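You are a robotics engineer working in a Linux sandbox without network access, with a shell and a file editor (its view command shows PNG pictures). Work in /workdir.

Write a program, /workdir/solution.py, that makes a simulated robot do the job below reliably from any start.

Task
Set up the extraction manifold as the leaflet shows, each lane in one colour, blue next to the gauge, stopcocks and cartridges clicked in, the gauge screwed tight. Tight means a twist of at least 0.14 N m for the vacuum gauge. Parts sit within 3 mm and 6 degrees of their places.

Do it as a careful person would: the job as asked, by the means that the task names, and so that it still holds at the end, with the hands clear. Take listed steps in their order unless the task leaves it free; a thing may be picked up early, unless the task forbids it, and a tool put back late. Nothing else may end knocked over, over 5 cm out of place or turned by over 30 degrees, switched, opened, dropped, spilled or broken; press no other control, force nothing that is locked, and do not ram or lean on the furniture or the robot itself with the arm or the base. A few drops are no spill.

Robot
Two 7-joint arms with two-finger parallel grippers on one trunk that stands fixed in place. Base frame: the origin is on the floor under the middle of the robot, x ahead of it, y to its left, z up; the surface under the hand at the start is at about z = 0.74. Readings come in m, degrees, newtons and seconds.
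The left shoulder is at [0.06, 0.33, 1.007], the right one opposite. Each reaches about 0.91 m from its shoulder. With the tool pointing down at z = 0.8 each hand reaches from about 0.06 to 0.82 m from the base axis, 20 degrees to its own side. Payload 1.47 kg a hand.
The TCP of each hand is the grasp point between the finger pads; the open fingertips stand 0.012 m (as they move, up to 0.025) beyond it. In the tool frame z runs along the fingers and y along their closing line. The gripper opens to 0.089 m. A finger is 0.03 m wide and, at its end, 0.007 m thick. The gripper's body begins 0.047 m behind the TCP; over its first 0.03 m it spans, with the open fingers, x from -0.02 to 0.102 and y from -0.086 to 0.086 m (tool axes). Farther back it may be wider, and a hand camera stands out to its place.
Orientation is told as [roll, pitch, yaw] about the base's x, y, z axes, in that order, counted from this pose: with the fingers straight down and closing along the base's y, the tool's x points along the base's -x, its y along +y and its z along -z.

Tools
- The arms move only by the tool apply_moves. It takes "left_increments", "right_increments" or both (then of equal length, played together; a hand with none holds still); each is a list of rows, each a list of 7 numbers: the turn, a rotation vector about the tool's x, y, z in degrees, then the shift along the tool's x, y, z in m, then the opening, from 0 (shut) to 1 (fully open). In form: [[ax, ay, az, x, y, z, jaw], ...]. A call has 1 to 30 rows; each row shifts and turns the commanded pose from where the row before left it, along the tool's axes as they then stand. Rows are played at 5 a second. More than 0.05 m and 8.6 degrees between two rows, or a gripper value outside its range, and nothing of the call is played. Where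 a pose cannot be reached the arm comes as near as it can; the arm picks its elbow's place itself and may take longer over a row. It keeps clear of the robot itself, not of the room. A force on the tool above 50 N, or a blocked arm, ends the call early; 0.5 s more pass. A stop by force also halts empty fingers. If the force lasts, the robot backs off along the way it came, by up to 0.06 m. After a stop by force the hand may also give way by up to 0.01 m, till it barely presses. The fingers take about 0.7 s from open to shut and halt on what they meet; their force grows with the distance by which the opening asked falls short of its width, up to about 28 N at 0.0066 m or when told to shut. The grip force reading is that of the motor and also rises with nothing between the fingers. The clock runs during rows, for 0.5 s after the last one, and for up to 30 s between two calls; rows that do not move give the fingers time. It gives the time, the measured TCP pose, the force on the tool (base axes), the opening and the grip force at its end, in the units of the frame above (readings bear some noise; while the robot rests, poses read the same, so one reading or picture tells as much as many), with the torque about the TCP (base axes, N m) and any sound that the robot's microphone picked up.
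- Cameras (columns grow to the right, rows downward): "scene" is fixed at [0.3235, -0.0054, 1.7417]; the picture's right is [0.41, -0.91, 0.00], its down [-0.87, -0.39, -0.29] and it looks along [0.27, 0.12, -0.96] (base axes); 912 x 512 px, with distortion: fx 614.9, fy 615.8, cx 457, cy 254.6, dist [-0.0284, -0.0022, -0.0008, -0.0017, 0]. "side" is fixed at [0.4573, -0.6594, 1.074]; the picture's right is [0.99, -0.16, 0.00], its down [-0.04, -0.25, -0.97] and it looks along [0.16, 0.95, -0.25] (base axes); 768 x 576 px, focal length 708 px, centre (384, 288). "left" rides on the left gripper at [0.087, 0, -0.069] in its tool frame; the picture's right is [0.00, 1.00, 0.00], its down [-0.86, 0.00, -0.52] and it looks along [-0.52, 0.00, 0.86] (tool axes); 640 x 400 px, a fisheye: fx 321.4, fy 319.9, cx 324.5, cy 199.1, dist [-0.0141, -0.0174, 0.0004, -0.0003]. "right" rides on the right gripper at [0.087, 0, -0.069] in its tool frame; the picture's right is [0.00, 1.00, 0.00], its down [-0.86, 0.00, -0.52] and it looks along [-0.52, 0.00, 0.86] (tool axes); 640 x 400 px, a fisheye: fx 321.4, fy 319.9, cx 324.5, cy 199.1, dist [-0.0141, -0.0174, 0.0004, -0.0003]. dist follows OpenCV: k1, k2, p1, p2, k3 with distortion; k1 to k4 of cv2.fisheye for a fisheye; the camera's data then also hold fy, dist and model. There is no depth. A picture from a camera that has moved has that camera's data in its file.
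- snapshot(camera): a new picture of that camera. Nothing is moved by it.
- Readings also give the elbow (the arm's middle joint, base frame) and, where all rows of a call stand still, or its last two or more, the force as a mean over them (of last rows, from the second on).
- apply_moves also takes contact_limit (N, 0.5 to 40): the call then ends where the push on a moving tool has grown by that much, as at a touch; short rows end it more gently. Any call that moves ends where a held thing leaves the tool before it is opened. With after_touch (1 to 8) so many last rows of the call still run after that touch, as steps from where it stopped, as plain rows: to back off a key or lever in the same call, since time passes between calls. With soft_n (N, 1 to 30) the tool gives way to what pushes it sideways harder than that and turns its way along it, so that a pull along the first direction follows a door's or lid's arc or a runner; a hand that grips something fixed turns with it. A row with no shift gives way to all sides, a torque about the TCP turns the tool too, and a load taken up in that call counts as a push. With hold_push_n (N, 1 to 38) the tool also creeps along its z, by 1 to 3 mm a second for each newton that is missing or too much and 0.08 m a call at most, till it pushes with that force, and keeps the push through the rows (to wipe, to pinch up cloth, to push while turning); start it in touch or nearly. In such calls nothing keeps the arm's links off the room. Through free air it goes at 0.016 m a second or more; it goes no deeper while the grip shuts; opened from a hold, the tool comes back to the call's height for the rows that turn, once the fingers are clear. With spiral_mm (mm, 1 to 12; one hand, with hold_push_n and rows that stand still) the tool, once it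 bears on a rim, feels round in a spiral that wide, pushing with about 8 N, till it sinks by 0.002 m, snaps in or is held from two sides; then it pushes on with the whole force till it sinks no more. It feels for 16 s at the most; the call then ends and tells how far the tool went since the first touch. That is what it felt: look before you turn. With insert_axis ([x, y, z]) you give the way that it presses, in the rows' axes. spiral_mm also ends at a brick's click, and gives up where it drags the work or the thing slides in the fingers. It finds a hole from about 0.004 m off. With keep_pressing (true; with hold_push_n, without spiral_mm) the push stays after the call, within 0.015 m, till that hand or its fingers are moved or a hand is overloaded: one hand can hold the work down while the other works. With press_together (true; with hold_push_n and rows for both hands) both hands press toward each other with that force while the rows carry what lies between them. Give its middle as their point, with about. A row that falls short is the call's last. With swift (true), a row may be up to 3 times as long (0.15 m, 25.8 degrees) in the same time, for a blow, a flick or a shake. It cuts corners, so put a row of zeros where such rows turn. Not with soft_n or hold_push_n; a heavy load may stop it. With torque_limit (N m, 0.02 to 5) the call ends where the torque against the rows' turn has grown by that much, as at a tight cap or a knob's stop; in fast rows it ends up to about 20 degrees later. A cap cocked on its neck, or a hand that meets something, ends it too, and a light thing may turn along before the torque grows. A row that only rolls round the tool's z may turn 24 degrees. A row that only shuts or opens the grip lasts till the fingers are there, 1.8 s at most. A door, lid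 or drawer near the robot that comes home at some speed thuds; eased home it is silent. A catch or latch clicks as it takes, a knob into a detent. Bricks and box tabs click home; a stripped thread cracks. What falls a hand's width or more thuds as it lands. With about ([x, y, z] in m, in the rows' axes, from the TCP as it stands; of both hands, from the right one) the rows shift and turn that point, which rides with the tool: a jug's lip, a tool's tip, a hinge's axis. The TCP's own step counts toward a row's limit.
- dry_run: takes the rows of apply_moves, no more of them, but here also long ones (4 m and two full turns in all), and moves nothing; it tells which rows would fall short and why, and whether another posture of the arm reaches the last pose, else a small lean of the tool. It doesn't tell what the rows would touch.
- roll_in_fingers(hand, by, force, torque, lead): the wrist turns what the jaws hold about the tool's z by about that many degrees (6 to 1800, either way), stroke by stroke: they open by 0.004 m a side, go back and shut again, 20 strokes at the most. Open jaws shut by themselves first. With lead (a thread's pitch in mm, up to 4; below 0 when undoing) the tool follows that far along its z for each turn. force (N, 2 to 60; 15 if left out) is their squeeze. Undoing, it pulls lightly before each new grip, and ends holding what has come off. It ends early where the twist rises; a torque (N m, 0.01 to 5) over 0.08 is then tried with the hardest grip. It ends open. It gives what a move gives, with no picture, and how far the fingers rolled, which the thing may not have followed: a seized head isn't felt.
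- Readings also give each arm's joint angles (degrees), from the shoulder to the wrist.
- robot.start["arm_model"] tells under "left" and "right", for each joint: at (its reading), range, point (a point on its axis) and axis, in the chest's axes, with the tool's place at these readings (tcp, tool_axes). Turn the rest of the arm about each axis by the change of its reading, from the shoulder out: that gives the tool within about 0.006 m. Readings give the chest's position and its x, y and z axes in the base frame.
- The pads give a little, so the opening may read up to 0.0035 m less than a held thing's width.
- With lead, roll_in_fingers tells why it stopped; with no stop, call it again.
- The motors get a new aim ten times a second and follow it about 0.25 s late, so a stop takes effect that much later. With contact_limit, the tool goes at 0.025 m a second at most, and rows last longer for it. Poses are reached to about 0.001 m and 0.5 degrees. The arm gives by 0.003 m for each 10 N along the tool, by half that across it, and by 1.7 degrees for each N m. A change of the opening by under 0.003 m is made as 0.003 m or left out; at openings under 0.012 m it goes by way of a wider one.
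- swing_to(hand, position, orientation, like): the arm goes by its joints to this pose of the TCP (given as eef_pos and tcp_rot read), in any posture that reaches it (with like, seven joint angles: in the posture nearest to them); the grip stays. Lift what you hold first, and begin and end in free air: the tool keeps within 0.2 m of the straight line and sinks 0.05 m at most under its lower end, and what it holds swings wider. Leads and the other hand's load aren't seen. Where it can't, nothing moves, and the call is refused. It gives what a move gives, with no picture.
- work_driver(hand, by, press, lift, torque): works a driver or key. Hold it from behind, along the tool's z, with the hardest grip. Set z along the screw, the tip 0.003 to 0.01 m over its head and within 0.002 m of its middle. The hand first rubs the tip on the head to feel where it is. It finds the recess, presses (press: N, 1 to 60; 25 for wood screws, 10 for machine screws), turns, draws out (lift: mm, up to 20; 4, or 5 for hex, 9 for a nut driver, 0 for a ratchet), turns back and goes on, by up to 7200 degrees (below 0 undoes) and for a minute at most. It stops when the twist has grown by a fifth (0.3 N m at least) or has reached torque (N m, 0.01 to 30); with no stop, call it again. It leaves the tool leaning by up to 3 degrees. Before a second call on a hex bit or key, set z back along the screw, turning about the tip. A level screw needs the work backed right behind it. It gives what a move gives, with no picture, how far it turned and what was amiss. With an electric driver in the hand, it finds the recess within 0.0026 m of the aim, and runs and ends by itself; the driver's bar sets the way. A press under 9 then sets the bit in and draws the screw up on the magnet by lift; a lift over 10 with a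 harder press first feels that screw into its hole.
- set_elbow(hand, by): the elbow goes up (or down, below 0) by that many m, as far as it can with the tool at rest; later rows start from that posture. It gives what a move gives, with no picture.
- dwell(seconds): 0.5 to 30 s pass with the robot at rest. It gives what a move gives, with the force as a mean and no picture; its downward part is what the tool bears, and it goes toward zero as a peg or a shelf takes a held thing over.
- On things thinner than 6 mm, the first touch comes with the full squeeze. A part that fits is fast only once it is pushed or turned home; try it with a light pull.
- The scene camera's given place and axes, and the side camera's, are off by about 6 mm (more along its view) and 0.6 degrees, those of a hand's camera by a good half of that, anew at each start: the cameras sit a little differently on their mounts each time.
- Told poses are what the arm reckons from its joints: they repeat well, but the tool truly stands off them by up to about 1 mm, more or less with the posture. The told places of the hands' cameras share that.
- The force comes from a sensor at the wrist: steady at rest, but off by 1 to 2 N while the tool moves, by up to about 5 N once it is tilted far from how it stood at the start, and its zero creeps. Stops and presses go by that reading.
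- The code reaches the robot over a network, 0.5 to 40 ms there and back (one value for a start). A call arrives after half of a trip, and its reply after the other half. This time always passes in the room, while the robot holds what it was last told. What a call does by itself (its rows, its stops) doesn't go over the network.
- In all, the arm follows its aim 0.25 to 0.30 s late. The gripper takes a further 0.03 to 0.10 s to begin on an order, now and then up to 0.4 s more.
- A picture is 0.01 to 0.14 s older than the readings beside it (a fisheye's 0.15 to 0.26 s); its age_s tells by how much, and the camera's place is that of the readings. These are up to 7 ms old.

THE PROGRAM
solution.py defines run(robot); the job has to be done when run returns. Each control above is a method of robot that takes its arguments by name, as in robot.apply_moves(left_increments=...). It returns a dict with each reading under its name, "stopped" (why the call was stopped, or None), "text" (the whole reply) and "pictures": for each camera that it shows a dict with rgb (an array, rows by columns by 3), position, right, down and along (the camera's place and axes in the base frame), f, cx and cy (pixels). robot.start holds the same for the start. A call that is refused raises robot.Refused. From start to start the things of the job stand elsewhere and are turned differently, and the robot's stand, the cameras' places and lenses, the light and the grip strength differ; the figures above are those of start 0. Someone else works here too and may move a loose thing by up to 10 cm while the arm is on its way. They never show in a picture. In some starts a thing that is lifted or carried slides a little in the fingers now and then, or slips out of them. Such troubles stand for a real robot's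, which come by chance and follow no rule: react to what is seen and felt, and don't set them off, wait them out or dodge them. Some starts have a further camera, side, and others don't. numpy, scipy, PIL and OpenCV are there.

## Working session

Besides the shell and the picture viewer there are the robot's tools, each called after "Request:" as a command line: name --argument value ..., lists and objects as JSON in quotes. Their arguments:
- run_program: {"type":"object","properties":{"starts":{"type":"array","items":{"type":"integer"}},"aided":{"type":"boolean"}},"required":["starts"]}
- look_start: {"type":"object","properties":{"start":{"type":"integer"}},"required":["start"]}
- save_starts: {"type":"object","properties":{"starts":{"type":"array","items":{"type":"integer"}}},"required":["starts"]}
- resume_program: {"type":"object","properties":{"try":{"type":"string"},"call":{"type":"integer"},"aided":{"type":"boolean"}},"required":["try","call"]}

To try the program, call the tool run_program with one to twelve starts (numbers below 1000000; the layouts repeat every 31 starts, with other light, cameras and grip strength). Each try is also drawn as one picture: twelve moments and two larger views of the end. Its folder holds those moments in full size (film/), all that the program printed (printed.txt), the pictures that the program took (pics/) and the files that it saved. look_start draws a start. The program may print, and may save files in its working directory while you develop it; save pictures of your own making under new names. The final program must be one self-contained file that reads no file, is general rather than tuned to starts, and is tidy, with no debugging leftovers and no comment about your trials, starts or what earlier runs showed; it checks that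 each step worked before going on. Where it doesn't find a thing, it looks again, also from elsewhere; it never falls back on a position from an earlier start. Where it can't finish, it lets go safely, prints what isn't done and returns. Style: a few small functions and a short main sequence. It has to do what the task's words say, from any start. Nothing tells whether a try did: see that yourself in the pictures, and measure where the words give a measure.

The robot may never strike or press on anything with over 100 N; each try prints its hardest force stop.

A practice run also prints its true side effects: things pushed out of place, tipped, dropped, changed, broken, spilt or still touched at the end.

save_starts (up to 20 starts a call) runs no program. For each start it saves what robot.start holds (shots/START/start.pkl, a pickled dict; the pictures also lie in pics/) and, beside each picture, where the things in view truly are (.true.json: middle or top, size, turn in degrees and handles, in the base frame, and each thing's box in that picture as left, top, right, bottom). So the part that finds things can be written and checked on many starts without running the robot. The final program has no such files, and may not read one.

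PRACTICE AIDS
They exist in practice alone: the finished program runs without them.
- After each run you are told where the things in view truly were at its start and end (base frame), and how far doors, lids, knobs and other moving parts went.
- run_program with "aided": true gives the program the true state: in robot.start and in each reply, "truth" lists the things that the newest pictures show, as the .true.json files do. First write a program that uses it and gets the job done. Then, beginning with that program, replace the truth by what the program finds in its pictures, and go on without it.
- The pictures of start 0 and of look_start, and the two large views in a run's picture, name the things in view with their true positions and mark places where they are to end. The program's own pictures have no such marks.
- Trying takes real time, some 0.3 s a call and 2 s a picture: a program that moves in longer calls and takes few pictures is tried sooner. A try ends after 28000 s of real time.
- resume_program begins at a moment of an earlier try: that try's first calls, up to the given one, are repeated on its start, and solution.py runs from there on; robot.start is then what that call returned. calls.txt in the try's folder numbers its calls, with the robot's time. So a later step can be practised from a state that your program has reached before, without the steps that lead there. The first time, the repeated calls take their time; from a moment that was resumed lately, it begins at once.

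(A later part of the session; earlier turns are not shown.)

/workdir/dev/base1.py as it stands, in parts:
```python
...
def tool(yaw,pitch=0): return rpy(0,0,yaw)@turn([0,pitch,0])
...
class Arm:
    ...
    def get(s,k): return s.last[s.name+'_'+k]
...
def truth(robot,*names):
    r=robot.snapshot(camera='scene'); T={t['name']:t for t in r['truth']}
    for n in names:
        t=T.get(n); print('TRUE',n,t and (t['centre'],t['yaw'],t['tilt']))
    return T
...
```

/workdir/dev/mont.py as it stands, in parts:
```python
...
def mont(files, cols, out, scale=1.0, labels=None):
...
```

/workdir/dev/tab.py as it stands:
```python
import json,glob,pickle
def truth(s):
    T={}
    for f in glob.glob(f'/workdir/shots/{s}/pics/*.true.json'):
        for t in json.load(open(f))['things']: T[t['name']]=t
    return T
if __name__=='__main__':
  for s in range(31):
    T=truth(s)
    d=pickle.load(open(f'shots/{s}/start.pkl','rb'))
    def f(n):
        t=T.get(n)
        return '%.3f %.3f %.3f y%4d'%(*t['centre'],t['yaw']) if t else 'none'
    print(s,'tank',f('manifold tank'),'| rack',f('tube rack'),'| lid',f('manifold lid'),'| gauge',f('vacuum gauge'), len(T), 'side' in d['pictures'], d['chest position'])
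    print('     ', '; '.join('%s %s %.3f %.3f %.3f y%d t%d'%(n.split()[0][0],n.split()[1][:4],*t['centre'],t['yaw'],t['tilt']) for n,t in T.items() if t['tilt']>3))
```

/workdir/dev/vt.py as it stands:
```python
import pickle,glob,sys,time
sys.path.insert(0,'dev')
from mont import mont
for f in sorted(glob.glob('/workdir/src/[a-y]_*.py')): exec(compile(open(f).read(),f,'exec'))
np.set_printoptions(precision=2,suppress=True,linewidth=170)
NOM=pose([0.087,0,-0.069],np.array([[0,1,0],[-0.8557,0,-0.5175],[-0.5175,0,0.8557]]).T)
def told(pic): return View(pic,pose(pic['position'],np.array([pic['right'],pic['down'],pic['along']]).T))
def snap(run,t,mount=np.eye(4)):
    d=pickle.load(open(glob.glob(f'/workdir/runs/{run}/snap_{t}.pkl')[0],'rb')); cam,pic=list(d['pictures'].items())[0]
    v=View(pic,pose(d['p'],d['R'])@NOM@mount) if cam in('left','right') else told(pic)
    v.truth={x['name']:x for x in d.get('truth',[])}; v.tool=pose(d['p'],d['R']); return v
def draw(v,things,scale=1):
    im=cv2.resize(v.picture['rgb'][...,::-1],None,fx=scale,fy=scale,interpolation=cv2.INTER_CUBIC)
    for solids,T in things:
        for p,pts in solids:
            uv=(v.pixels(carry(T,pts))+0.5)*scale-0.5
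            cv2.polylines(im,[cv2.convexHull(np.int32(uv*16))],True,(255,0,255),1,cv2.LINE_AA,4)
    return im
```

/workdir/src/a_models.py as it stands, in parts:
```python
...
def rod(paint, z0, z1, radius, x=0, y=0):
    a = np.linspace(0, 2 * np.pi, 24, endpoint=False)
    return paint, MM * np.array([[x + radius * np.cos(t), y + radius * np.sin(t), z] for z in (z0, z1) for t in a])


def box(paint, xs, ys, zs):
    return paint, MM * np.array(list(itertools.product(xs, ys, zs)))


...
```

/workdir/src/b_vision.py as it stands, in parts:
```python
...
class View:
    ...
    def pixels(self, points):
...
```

```bash
cd /workdir && python3 dev/tab.py; cat dev/mont.py; cat dev/t1.py dev/t2.py dev/t3.py; ls runs runs/008_start1
```

```text
0 tank 0.683 0.221 0.795 y -73 | rack 0.440 0.191 0.778 y 114 | lid 0.688 0.467 0.768 y  28 | gauge 0.543 -0.044 0.780 y -90 16 True [-0.0001, 0.0001, 1.0069]
      y cart 0.581 -0.154 0.748 y67 t89; g stop 0.676 0.032 0.745 y114 t90; b stop 0.553 0.049 0.745 y129 t90; b cart 0.640 -0.158 0.748 y-104 t88
1 tank 0.703 0.178 0.795 y -75 | rack 0.468 0.127 0.778 y  15 | lid 0.481 0.324 0.768 y-179 | gauge 0.562 -0.038 0.780 y -88 16 True [0.0002, -0.0001, 1.007]
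      g cart 0.560 -0.139 0.748 y143 t88; b stop 0.593 0.033 0.746 y-122 t90; b cart 0.718 -0.128 0.748 y-2 t88
2 tank 0.653 0.203 0.795 y -81 | rack 0.415 0.213 0.778 y  41 | lid 0.628 0.454 0.768 y  -2 | gauge 0.546 -0.045 0.780 y -90 16 True [0.0, 0.0002, 1.0069]
      y stop 0.725 0.031 0.745 y129 t90; y cart 0.607 -0.164 0.748 y-158 t88; g stop 0.677 0.029 0.745 y81 t90; b stop 0.597 0.045 0.745 y-141 t90
3 tank 0.739 0.178 0.795 y-108 | rack 0.498 0.168 0.778 y -41 | lid 0.841 0.392 0.768 y   0 | gauge 0.565 -0.134 0.780 y -87 16 True [-0.0, -0.0001, 1.0071]
      y stop 0.767 -0.049 0.745 y51 t90; g stop 0.706 -0.054 0.745 y107 t90; b stop 0.630 0.004 0.745 y-50 t90; b cart 0.791 -0.099 0.748 y77 t88
4 tank 0.663 0.127 0.795 y -90 | rack 0.431 0.113 0.778 y 145 | lid 0.585 0.416 0.768 y -31 | gauge 0.546 -0.095 0.780 y -90 16 True [-0.0001, 0.0, 1.0069]
      r stop 0.645 -0.169 0.746 y-39 t90; y stop 0.748 -0.016 0.745 y-102 t90; y cart 0.690 -0.184 0.748 y-110 t88; g cart 0.487 -0.201 0.748 y-82 t88; b stop 0.598 -0.009 0.745 y-98 t90
5 tank 0.702 0.178 0.795 y -74 | rack 0.504 0.232 0.778 y 131 | lid 0.516 0.417 0.768 y   8 | gauge 0.535 -0.043 0.780 y -87 16 True [-0.0, -0.0001, 1.007]
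      g cart 0.584 -0.141 0.748 y-153 t88; b cart 0.806 -0.078 0.748 y-23 t88
6 tank 0.663 0.127 0.795 y -90 | rack 0.496 0.175 0.778 y 166 | lid 0.606 0.329 0.768 y   8 | gauge 0.546 -0.095 0.780 y -90 16 True [-0.0001, 0.0, 1.007]
      r cart 0.554 -0.203 0.748 y-45 t88; y stop 0.714 -0.017 0.745 y-175 t90; b stop 0.576 -0.006 0.746 y63 t90; b cart 0.773 -0.075 0.748 y-98 t88
7 tank 0.543 0.121 0.795 y  14 | rack 0.422 -0.028 0.778 y   4 | lid 0.634 0.295 0.768 y   6 | gauge 0.546 -0.145 0.780 y -90 16 True [-0.0, -0.0001, 1.007]
      r stop 0.657 -0.066 0.745 y10 t90; y stop 0.769 -0.091 0.746 y167 t90; y cart 0.611 -0.246 0.748 y-34 t88; g stop 0.760 -0.062 0.745 y-128 t90; b stop 0.592 -0.051 0.745 y-59 t90; b cart 0.737 -0.246 0.748 y38 t88
8 tank 0.719 0.148 0.795 y 108 | rack 0.555 0.212 0.778 y -74 | lid 0.705 0.414 0.768 y-173 | gauge 0.546 -0.078 0.780 y -94 16 True [-0.0001, 0.0001, 1.007]
      y stop 0.784 -0.088 0.745 y139 t90; y cart 0.818 -0.140 0.748 y-132 t88; g cart 0.588 -0.234 0.748 y74 t88
9 tank 0.723 0.246 0.795 y -97 | rack 0.477 0.224 0.778 y-148 | lid 0.548 0.456 0.768 y-100 | gauge 0.546 0.005 0.780 y -90 16 True [-0.0, -0.0001, 1.0069]
      r stop 0.695 -0.124 0.751 y-112 t125; r cart 0.665 -0.126 0.748 y-120 t89; y stop 0.775 0.062 0.745 y27 t90; g cart 0.575 -0.103 0.748 y106 t88; b cart 0.872 -0.101 0.748 y152 t88
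10 tank 0.713 0.027 0.795 y -90 | rack 0.496 0.001 0.778 y-113 | lid 0.669 0.307 0.768 y  65 | gauge 0.596 -0.195 0.780 y -90 16 True [0.0001, 0.0001, 1.0071]
      y stop 0.825 -0.128 0.745 y10 t90; y cart 0.636 -0.309 0.748 y90 t89; g stop 0.720 -0.121 0.745 y97 t90; b stop 0.631 -0.101 0.745 y124 t90; b cart 0.779 -0.279 0.748 y-172 t88
11 tank 0.668 0.129 0.795 y-113 | rack 0.492 0.124 0.778 y  99 | lid 0.558 0.392 0.768 y  96 | gauge 0.546 -0.095 0.780 y -90 16 True [-0.0001, -0.0, 1.0069]
      r cart 0.607 -0.215 0.748 y129 t88; y stop 0.730 -0.028 0.749 y101 t90; b cart 0.793 -0.140 0.748 y81 t88
12 tank 0.463 0.111 0.795 y  99 | rack 0.635 0.106 0.778 y  87 | lid 0.684 0.274 0.768 y-176 | gauge 0.596 -0.185 0.780 y -89 16 True [0.0, -0.0, 1.007]
      r stop 0.717 -0.252 0.745 y-87 t90; r cart 0.668 -0.272 0.748 y107 t89; g cart 0.684 -0.352 0.748 y-67 t88; b cart 0.764 -0.335 0.748 y-107 t89
13 tank 0.663 0.177 0.795 y -90 | rack 0.479 0.170 0.778 y-163 | lid 0.568 0.426 0.768 y  53 | gauge 0.546 -0.045 0.780 y -90 16 True [0.0001, -0.0, 1.007]
      r cart 0.567 -0.157 0.748 y-25 t88; y stop 0.729 0.028 0.745 y-73 t90; y cart 0.705 -0.163 0.748 y-160 t88; b stop 0.627 0.023 0.748 y89 t90; b cart 0.774 -0.115 0.748 y153 t89
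14 tank 0.702 0.141 0.795 y-109 | rack 0.479 0.218 0.778 y 151 | lid 0.644 0.397 0.768 y  94 | gauge 0.494 -0.087 0.780 y -91 16 True [-0.0, 0.0001, 1.0069]
      g cart 0.569 -0.229 0.748 y167 t88; b cart 0.792 -0.213 0.748 y37 t88
15 tank 0.702 0.082 0.795 y -88 | rack 0.550 0.126 0.778 y  54 | lid 0.580 0.327 0.768 y  30 | gauge 0.546 -0.145 0.780 y -90 16 True [-0.0002, -0.0001, 1.0069]
      r stop 0.633 -0.071 0.745 y-139 t90; r cart 0.557 -0.227 0.748 y-2 t88; y stop 0.738 -0.067 0.745 y89 t90; g stop 0.673 -0.063 0.745 y-1 t90; b cart 0.805 -0.202 0.748 y-19 t88
16 tank 0.705 0.087 0.795 y-110 | rack 0.464 0.113 0.778 y 163 | lid 0.576 0.299 0.768 y  -7 | gauge 0.568 -0.130 0.780 y -94 16 True [0.0, -0.0002, 1.0069]
      y stop 0.804 -0.115 0.745 y-170 t90; y cart 0.717 -0.248 0.748 y-55 t88
17 tank 0.630 0.149 0.795 y 102 | rack 0.416 0.143 0.778 y-104 | lid 0.602 0.393 0.768 y 176 | gauge 0.562 -0.133 0.780 y -97 16 True [-0.0, 0.0001, 1.0069]
      r stop 0.642 -0.068 0.745 y-173 t90; y stop 0.781 -0.009 0.745 y-143 t90; g stop 0.717 -0.004 0.745 y15 t90
18 tank 0.698 0.166 0.795 y -97 | rack 0.450 0.158 0.778 y  42 | lid 0.592 0.412 0.768 y -40 | gauge 0.518 -0.078 0.780 y -88 16 True [0.0001, -0.0001, 1.0071]
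      r stop 0.590 -0.220 0.745 y-109 t90; y stop 0.730 0.004 0.745 y-23 t90; y cart 0.728 -0.201 0.748 y152 t88; g cart 0.531 -0.218 0.748 y-17 t88; b stop 0.554 0.013 0.745 y-49 t90; b cart 0.738 -0.051 0.748 y96 t88
19 tank 0.713 0.206 0.795 y-102 | rack 0.482 0.233 0.778 y  87 | lid 0.696 0.460 0.768 y -50 | gauge 0.510 -0.074 0.780 y -88 16 True [-0.0002, -0.0001, 1.0071]
      r stop 0.611 -0.143 0.745 y53 t90; y stop 0.793 0.031 0.745 y113 t90; y cart 0.665 -0.157 0.748 y-36 t88; b cart 0.822 -0.041 0.748 y55 t88
20 tank 0.414 0.076 0.795 y  72 | rack 0.736 0.253 0.778 y  70 | lid 0.519 0.356 0.768 y  91 | gauge 0.550 -0.013 0.780 y -83 16 True [0.0001, -0.0002, 1.007]
      r cart 0.739 -0.234 0.748 y-152 t88; y cart 0.739 -0.107 0.748 y-173 t88; g cart 0.534 -0.127 0.748 y-136 t88; b cart 0.665 -0.166 0.748 y179 t88
21 tank 0.671 0.173 0.795 y -95 | rack 0.467 0.066 0.778 y 140 | lid 0.721 0.397 0.768 y -22 | gauge 0.546 -0.095 0.780 y -90 16 True [-0.0, -0.0, 1.0068]
      r stop 0.638 -0.022 0.745 y86 t90; y stop 0.751 0.008 0.745 y-16 t90; g stop 0.693 -0.023 0.745 y-89 t90; g cart 0.679 -0.207 0.748 y-160 t88; b stop 0.605 -0.022 0.745 y87 t90
22 tank 0.703 0.136 0.795 y  89 | rack 0.547 0.143 0.778 y  64 | lid 0.724 0.370 0.768 y -22 | gauge 0.539 -0.088 0.780 y -89 16 True [-0.0, 0.0, 1.007]
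      y stop 0.782 -0.063 0.745 y-65 t90; y cart 0.712 -0.218 0.748 y157 t88; g cart 0.540 -0.181 0.748 y-165 t88
23 tank 0.705 0.155 0.795 y  88 | rack 0.484 0.101 0.778 y-119 | lid 0.514 0.340 0.768 y  50 | gauge 0.507 -0.100 0.780 y-110 16 True [0.0001, -0.0001, 1.0071]
      r stop 0.647 -0.067 0.748 y-121 t90; y stop 0.727 -0.136 0.750 y-11 t90; g stop 0.679 -0.081 0.745 y-126 t90; b stop 0.617 0.003 0.745 y-177 t90; b cart 0.834 -0.146 0.748 y-81 t88
24 tank 0.665 0.160 0.795 y  90 | rack 0.471 0.148 0.778 y 152 | lid 0.556 0.376 0.768 y  86 | gauge 0.546 -0.095 0.780 y -90 16 True [-0.0001, -0.0001, 1.0071]
      r stop 0.684 -0.028 0.750 y62 t90; y stop 0.780 -0.084 0.745 y162 t90; b stop 0.605 0.006 0.745 y11 t90; b cart 0.763 -0.237 0.748 y85 t88
25 tank 0.670 0.113 0.795 y -66 | rack 0.428 0.143 0.778 y -52 | lid 0.671 0.381 0.768 y  57 | gauge 0.546 -0.095 0.780 y -90 16 True [-0.0001, 0.0, 1.007]
      r stop 0.617 -0.196 0.745 y72 t90; r cart 0.558 -0.220 0.748 y59 t88; b cart 0.881 -0.137 0.748 y-114 t88
26 tank 0.670 0.243 0.795 y -78 | rack 0.321 -0.089 0.778 y -67 | lid 0.506 0.180 0.768 y  70 | gauge 0.546 -0.195 0.780 y -90 16 True [0.0001, 0.0001, 1.007]
      r cart 0.652 -0.301 0.748 y69 t88; y stop 0.780 -0.173 0.745 y-45 t90; y cart 0.696 -0.291 0.748 y29 t88; g stop 0.676 -0.119 0.745 y86 t90; g cart 0.578 -0.344 0.748 y30 t88; b cart 0.804 -0.266 0.748 y47 t88
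27 tank 0.720 0.185 0.795 y -92 | rack 0.453 0.083 0.778 y  23 | lid 0.581 0.356 0.768 y  75 | gauge 0.589 -0.103 0.780 y -84 16 True [0.0001, 0.0001, 1.0069]
      y stop 0.826 0.078 0.745 y-90 t90; b stop 0.640 0.079 0.745 y2 t90
28 tank 0.478 -0.064 0.795 y  -1 | rack 0.607 0.054 0.778 y   3 | lid 0.559 0.273 0.768 y -38 | gauge 0.546 -0.195 0.780 y -90 16 True [-0.0, -0.0, 1.0069]
      r cart 0.657 -0.308 0.748 y-168 t88; y stop 0.710 -0.114 0.745 y88 t90; g cart 0.535 -0.295 0.748 y154 t88; b cart 0.887 -0.256 0.748 y-156 t88
29 tank 0.698 0.026 0.795 y 104 | rack 0.513 0.064 0.778 y-105 | lid 0.543 0.283 0.768 y-149 | gauge 0.546 -0.195 0.780 y -90 16 True [0.0001, 0.0001, 1.007]
      y cart 0.662 -0.269 0.748 y-173 t88; g cart 0.530 -0.319 0.748 y-52 t88; b cart 0.680 -0.332 0.748 y-178 t88
30 tank 0.712 0.183 0.795 y-103 | rack 0.530 0.210 0.778 y 151 | lid 0.514 0.419 0.768 y 179 | gauge 0.485 -0.080 0.780 y -77 16 True [-0.0001, -0.0001, 1.007]
      y stop 0.782 0.003 0.745 y32 t90; g stop 0.601 0.022 0.745 y84 t90; g cart 0.707 -0.196 0.748 y2 t88; b cart 0.812 -0.188 0.748 y45 t88
import cv2, numpy as np, sys
def mont(files, cols, out, scale=1.0, labels=None):
    ims=[cv2.imread(f) if isinstance(f,str) else f for f in files]
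    ims=[cv2.resize(i,None,fx=scale,fy=scale,interpolation=cv2.INTER_CUBIC if scale>1 else cv2.INTER_AREA) for i in ims]
    h=max(i.shape[0] for i in ims); w=max(i.shape[1] for i in ims)
    rows=(len(ims)+cols-1)//cols
    M=np.zeros((rows*h,cols*w,3),np.uint8)
    for k,i in enumerate(ims):
        r,c=divmod(k,cols); M[r*h:r*h+i.shape[0],c*w:c*w+i.shape[1]]=i
        if labels: cv2.putText(M,str(labels[k]),(c*w+4,r*h+18),0,0.6,(0,255,255),2)
    cv2.imwrite(out,M)
from vt import *
M={}
for s in (1,5,9,13,23,27):
    run=f'008_start{s}'; t0=time.time()
    vs=[snap(run,'rack%d'%k) for k in range(3)]; t=vs[0].truth['tube rack']; T0=flat(*t['centre'][:2],TABLE,t['yaw'])
    seen=sum([sightings(v,RINGS,T0,0.012) for v in vs],[])
    T,mount,n=adjust(seen,T0,0.2*MM,1); M[s]=mount
    print(s,len(seen),n,'rack',(T-T0)[:3,3]*1000,'%.2f'%wrap(bearing(T[:,0])-t['yaw']),'mount',mount[:3,3]*1000,Rotation.from_matrix(mount[:3,:3]).as_rotvec(degrees=True),'%.2fs'%(time.time()-t0))
    for k in range(3):
        v=snap(run,'rack%d'%k,mount); sn=sightings(v,RINGS,T,0.004); print('    ',[((v.onto(carry(v.camera,r),0.78)-carry(T,m))[:2]*1000).round(2).tolist() for _,m,r in sn])
    for tag,name,marks,off in (('tank0','manifold tank',FEET,-24.5),('tank1','manifold tank',FEET,-24.5),('lid','manifold lid',PORTS,0)):
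        v=snap(run,tag,mount); t=v.truth[name]; T0=flat(*t['centre'][:2],TABLE,t['yaw'])@shift(off); sn=sightings(v,marks,T0,0.008); T,_,n=adjust(sn,T0,3*MM)
        print('   ',tag,len(sn),n,(np.linalg.inv(T0)@T)[:3,3]*1000,'%.2f'%wrap(bearing(T[:,0])-t['yaw']),[(carry(np.linalg.inv(T),v.onto(carry(v.camera,r),carry(T,m)[2]))[:2]*1000).round(1).tolist() for _,m,r in sn])
pickle.dump(M,open('dev/mounts008.pkl','wb'))
from vt import *
M=pickle.load(open('dev/mounts008.pkl','rb'))
for s in (1,5,9,13,23,27):
    run=f'008_start{s}'; vs=[snap(run,t,M[s]) for t in ('tank0','tank1')]; t=vs[0].truth['manifold tank']; T0=flat(*t['centre'][:2],TABLE,t['yaw'])@shift(-24)
    seen=sum([sightings(v,FEET,T0,0.008) for v in vs],[])
    def f(x):
        T=T0@shift(*x[:2])@turn('z',x[2]); o=[]
        for v,m,r in seen:
            P=carry(T,np.array([np.sign(m[0])*x[3],np.sign(m[1])*x[4],x[5]])*MM); o+=list((v.onto(carry(v.camera,r),P[2])-P)[:2]/MM)
        return o
    r=least_squares(f,[0,0,0,85,30,2]); T=T0@shift(*r.x[:2])@turn('z',r.x[2])
    print(s,r.x,'%.2f'%np.std(r.fun),end=' | ')
    for v in vs:
        sc,F=match(v,BRASS,T,0.005,0.35*MM); print('%.2f'%sc,(np.linalg.inv(T)@F)[:2,3]/MM,end=' ')
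    print()
    if s==23: ims=[draw(v,[(BRASS,T)],3) for v in vs]; ims=[i[int(u[1]*3)-150 if u[1]>50 else 0:,:][:330,max(0,int(u[0]*3)-200):][:,:400] for i,u in zip(ims,[v.pixels(carry(T,[.13,0,.07])) for v in vs])]
for t in ('gs_c','g_out','lenheld','g_hover'):
    v=snap('010*',t); T=flat(0.4545,-0.0636,TABLE,-1); sc,F=match(v,BRASS,T,0.008,0.35*MM); u=v.pixels(carry(T,[.13,0,.07])); i=draw(v,[(BRASS,F)],3); ims.append(i[max(0,int(u[1]*3)-170):,:][:330,max(0,int(u[0]*3)-200):][:,:400]); print(sc)
mont(ims,3,'view/a.png',1.3)
from vt import *
M=pickle.load(open('dev/mounts008.pkl','rb')); V=[]
for s in (1,5,9,13,23,27):
    run=f'008_start{s}'; vs=[snap(run,t,M[s]) for t in ('tank0','tank1')]; t=vs[0].truth['manifold tank']; T0=flat(*t['centre'][:2],TABLE,t['yaw'])@shift(-24)
    for v in vs:
        T=adjust(sightings(v,FEET,T0,0.008),T0,2*MM)[0]; V.append((v,T)); print((np.linalg.inv(T0)@T)[:3,3]/MM,end=' ')
    print()
def model(p): return [box('yellow',(99,p[0]),(-p[1],p[1]),(p[2],p[3])),box('yellow',(p[4]-3.2,p[4]+3.2),(9,p[5]),(p[6]-2.5,p[6]+2.5)),rod('yellow',p[3],p[7],p[8],p[9]),rod('yellow',p[7],p[10],p[11],p[9])]
def score(p,step): return np.mean([match(v,model(p),T,0,step)[0] for v,T in V])
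p=np.array([147,9,44,62,122,34,53,100,8,137,111,4.])
for step,ds in ((1*MM,(3,1.5)),(0.4*MM,(1,0.5))):
  s0=score(p,step)
  for d in ds:
    for rep in range(2):
      for i in range(len(p)):
        for sg in (1,-1):
            while True:
                q=p.copy(); q[i]+=sg*d; s=score(q,step)
                if s>s0: p,s0=q,s
                else: break
    print(p,s0)
for v,T in V:
    sc,F=match(v,model(p),T,0.005,0.35*MM); sc2,F2=match(v,model(p)[2:],T,0.005,0.35*MM); print('%.2f'%sc,(np.linalg.inv(T)@F)[:2,3]/MM,'%.2f'%sc2,(np.linalg.inv(T)@F2)[:2,3]/MM)
runs:
003_start0
004_start0
005_start0
006_start0
007_start0
008_start1
008_start13
008_start23
008_start27
008_start5
008_start9
009_start12
009_start20
010_start28

runs/008_start1:
calls.txt
film
film.png
pics
printed.txt
snap_lid.pkl
snap_rack0.pkl
snap_rack1.pkl
snap_rack2.pkl
snap_scene.pkl
snap_tank0.pkl
snap_tank1.pkl
snap_tray0.pkl
snap_tray1.pkl
snap_tray2.pkl
snap_tray3.pkl
solution.py
```

View /workdir/start0/pics/000_scene.png

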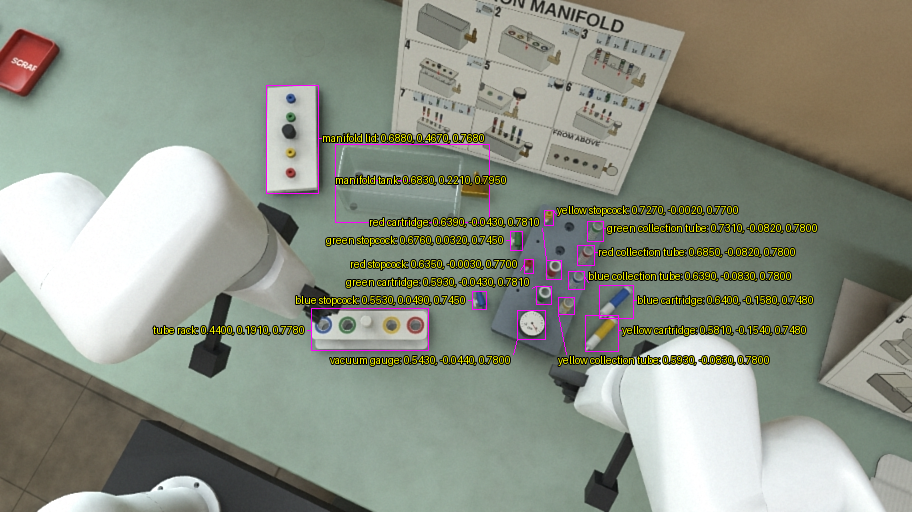

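```bash
cd /workdir && python3 - <<'E'
import re
s=open('src/a_models.py').read()
old=s[s.index("BRASS = "):s.index("FEET = ")]
new="""BRASS = [box('yellow', (99, 147), (-8, 8), (48, 68)), box('yellow', (121.3, 127.7), (9, 33), (54, 59)),
         rod('yellow', 68, 101, 7, 137), rod('yellow', 101, 111, 3.5, 137)]
"""
open('src/a_models.py','w').write(s.replace(old,new))
E
cat > dev/u1.py <<'E'
from vt import *
ims=[snap(f'008_start{s}','scene').picture['rgb'][...,::-1] for s in (1,9,23,27)]
mont(ims,2,'view/a.png',0.9)
ims=[snap(f'008_start{s}','tray%d'%k).picture['rgb'][...,::-1] for s,k in ((9,0),(9,1),(9,2),(9,3))]
mont(ims,2,'view/b.png',1.0)
for k in range(4): v=snap('008_start9','tray%d'%k); print(v.tool[:3,3],v.tool[:3,0],v.tool[:3,2],v.eye)
E
python3 dev/u1.py
```

```text
[0.57 0.01 1.  ] [ 0.91 -0.    0.42] [ 0.42 -0.   -0.91] [0.62 0.01 1.1 ]
[0.63 0.07 0.91] [0.94 0.   0.35] [ 0.35 -0.   -0.94] [0.68 0.07 1.  ]
[ 0.65 -0.1   0.9 ] [ 0.94 -0.    0.34] [ 0.34  0.   -0.94] [ 0.7  -0.1   0.99]
[ 0.71 -0.02  0.92] [-0.98  0.   -0.18] [ 0.18 -0.   -0.98] [ 0.61 -0.02  0.97]
```

View /workdir/view/a.png

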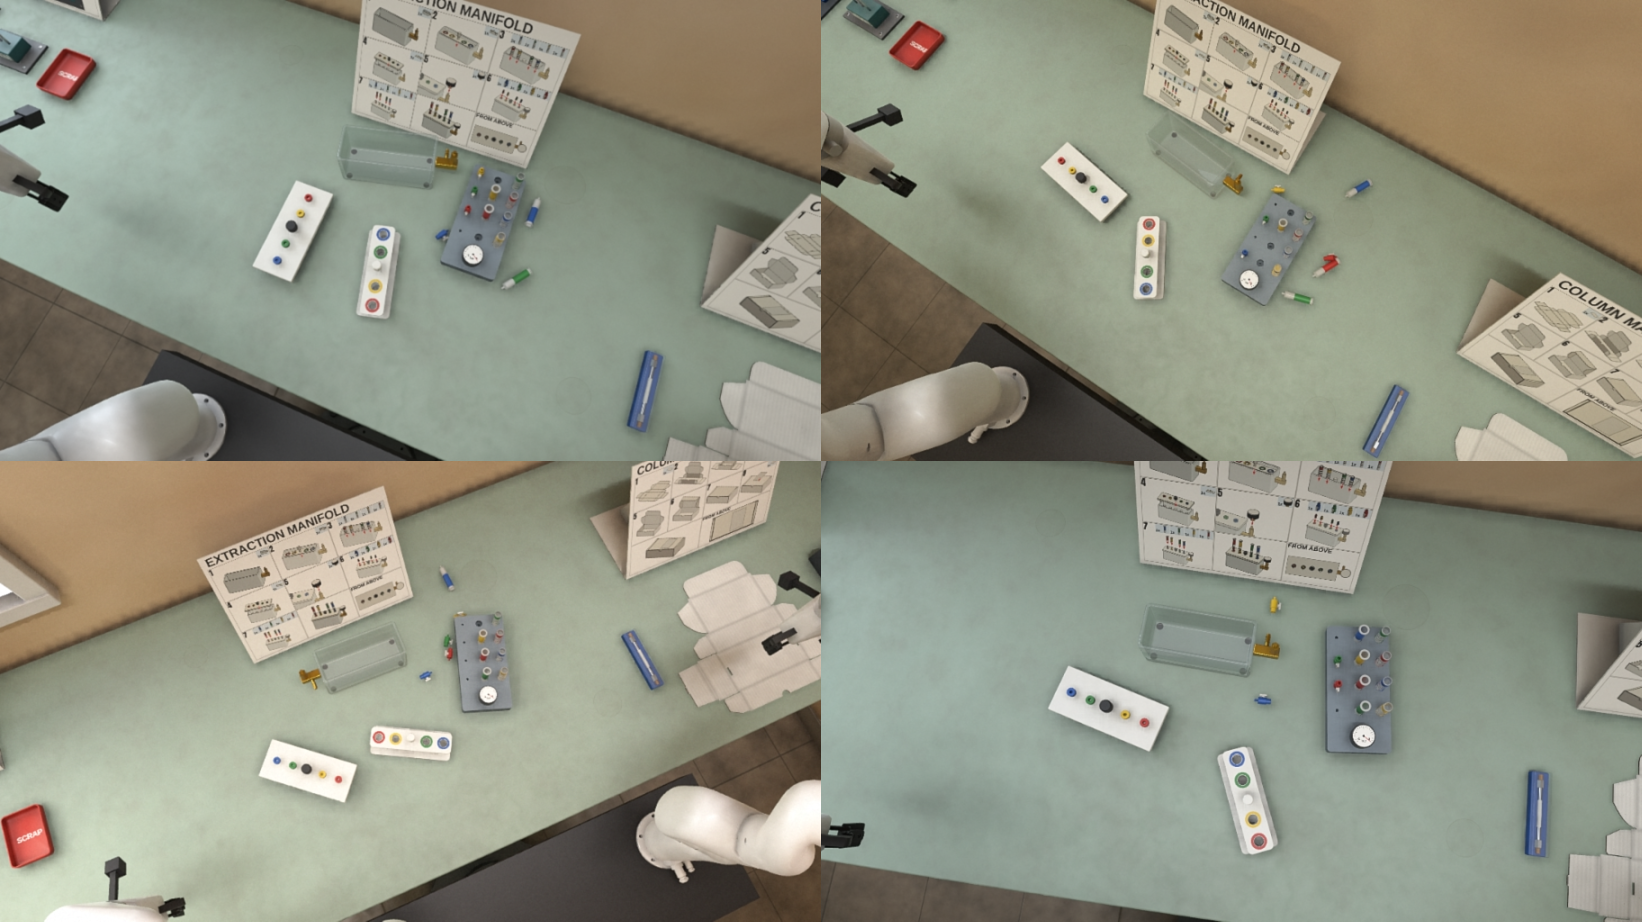

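View /workdir/view/b.png

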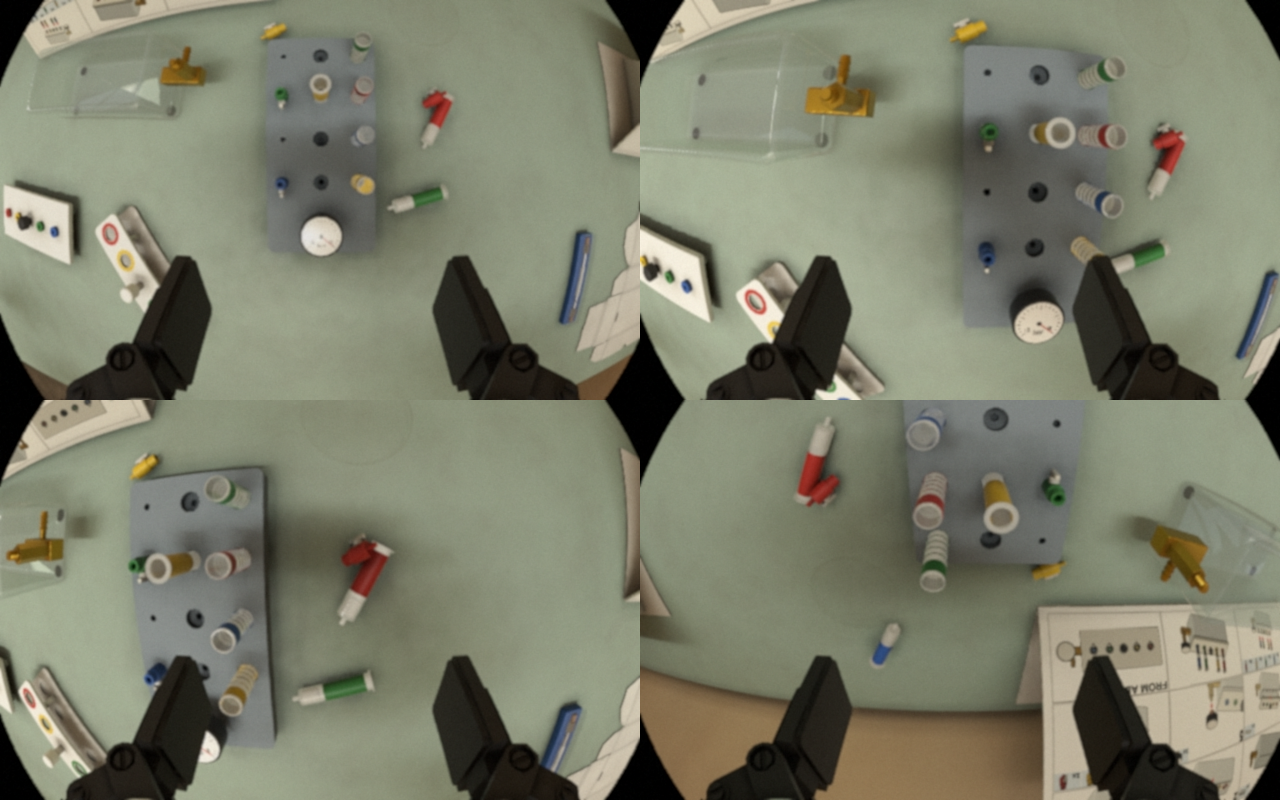

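```bash
cd /workdir && cat > dev/u2.py <<'E'
from vt import *
ims=[]
for s,k in ((1,1),(5,2),(13,1),(23,2),(27,3)):
    v=snap(f'008_start{s}','tray%d'%k)
    for n in ('green collection tube','blue collection tube','yellow collection tube','red collection tube','red cartridge','red stopcock','green stopcock','yellow stopcock'):
        t=v.truth.get(n)
        if not t: ims.append(np.zeros((200,200,3),np.uint8)); continue
        u=v.pixels(np.array(t['centre'])+[0,0,0.012*('stop' not in n)]); im=cv2.getRectSubPix(v.picture['rgb'],(66,66),tuple(map(float,u)))
        ims.append(cv2.resize(im[...,::-1],(200,200),interpolation=cv2.INTER_CUBIC))
mont(ims,8,'view/a.png')
E
python3 dev/u2.py
```

```text
(no output)
```

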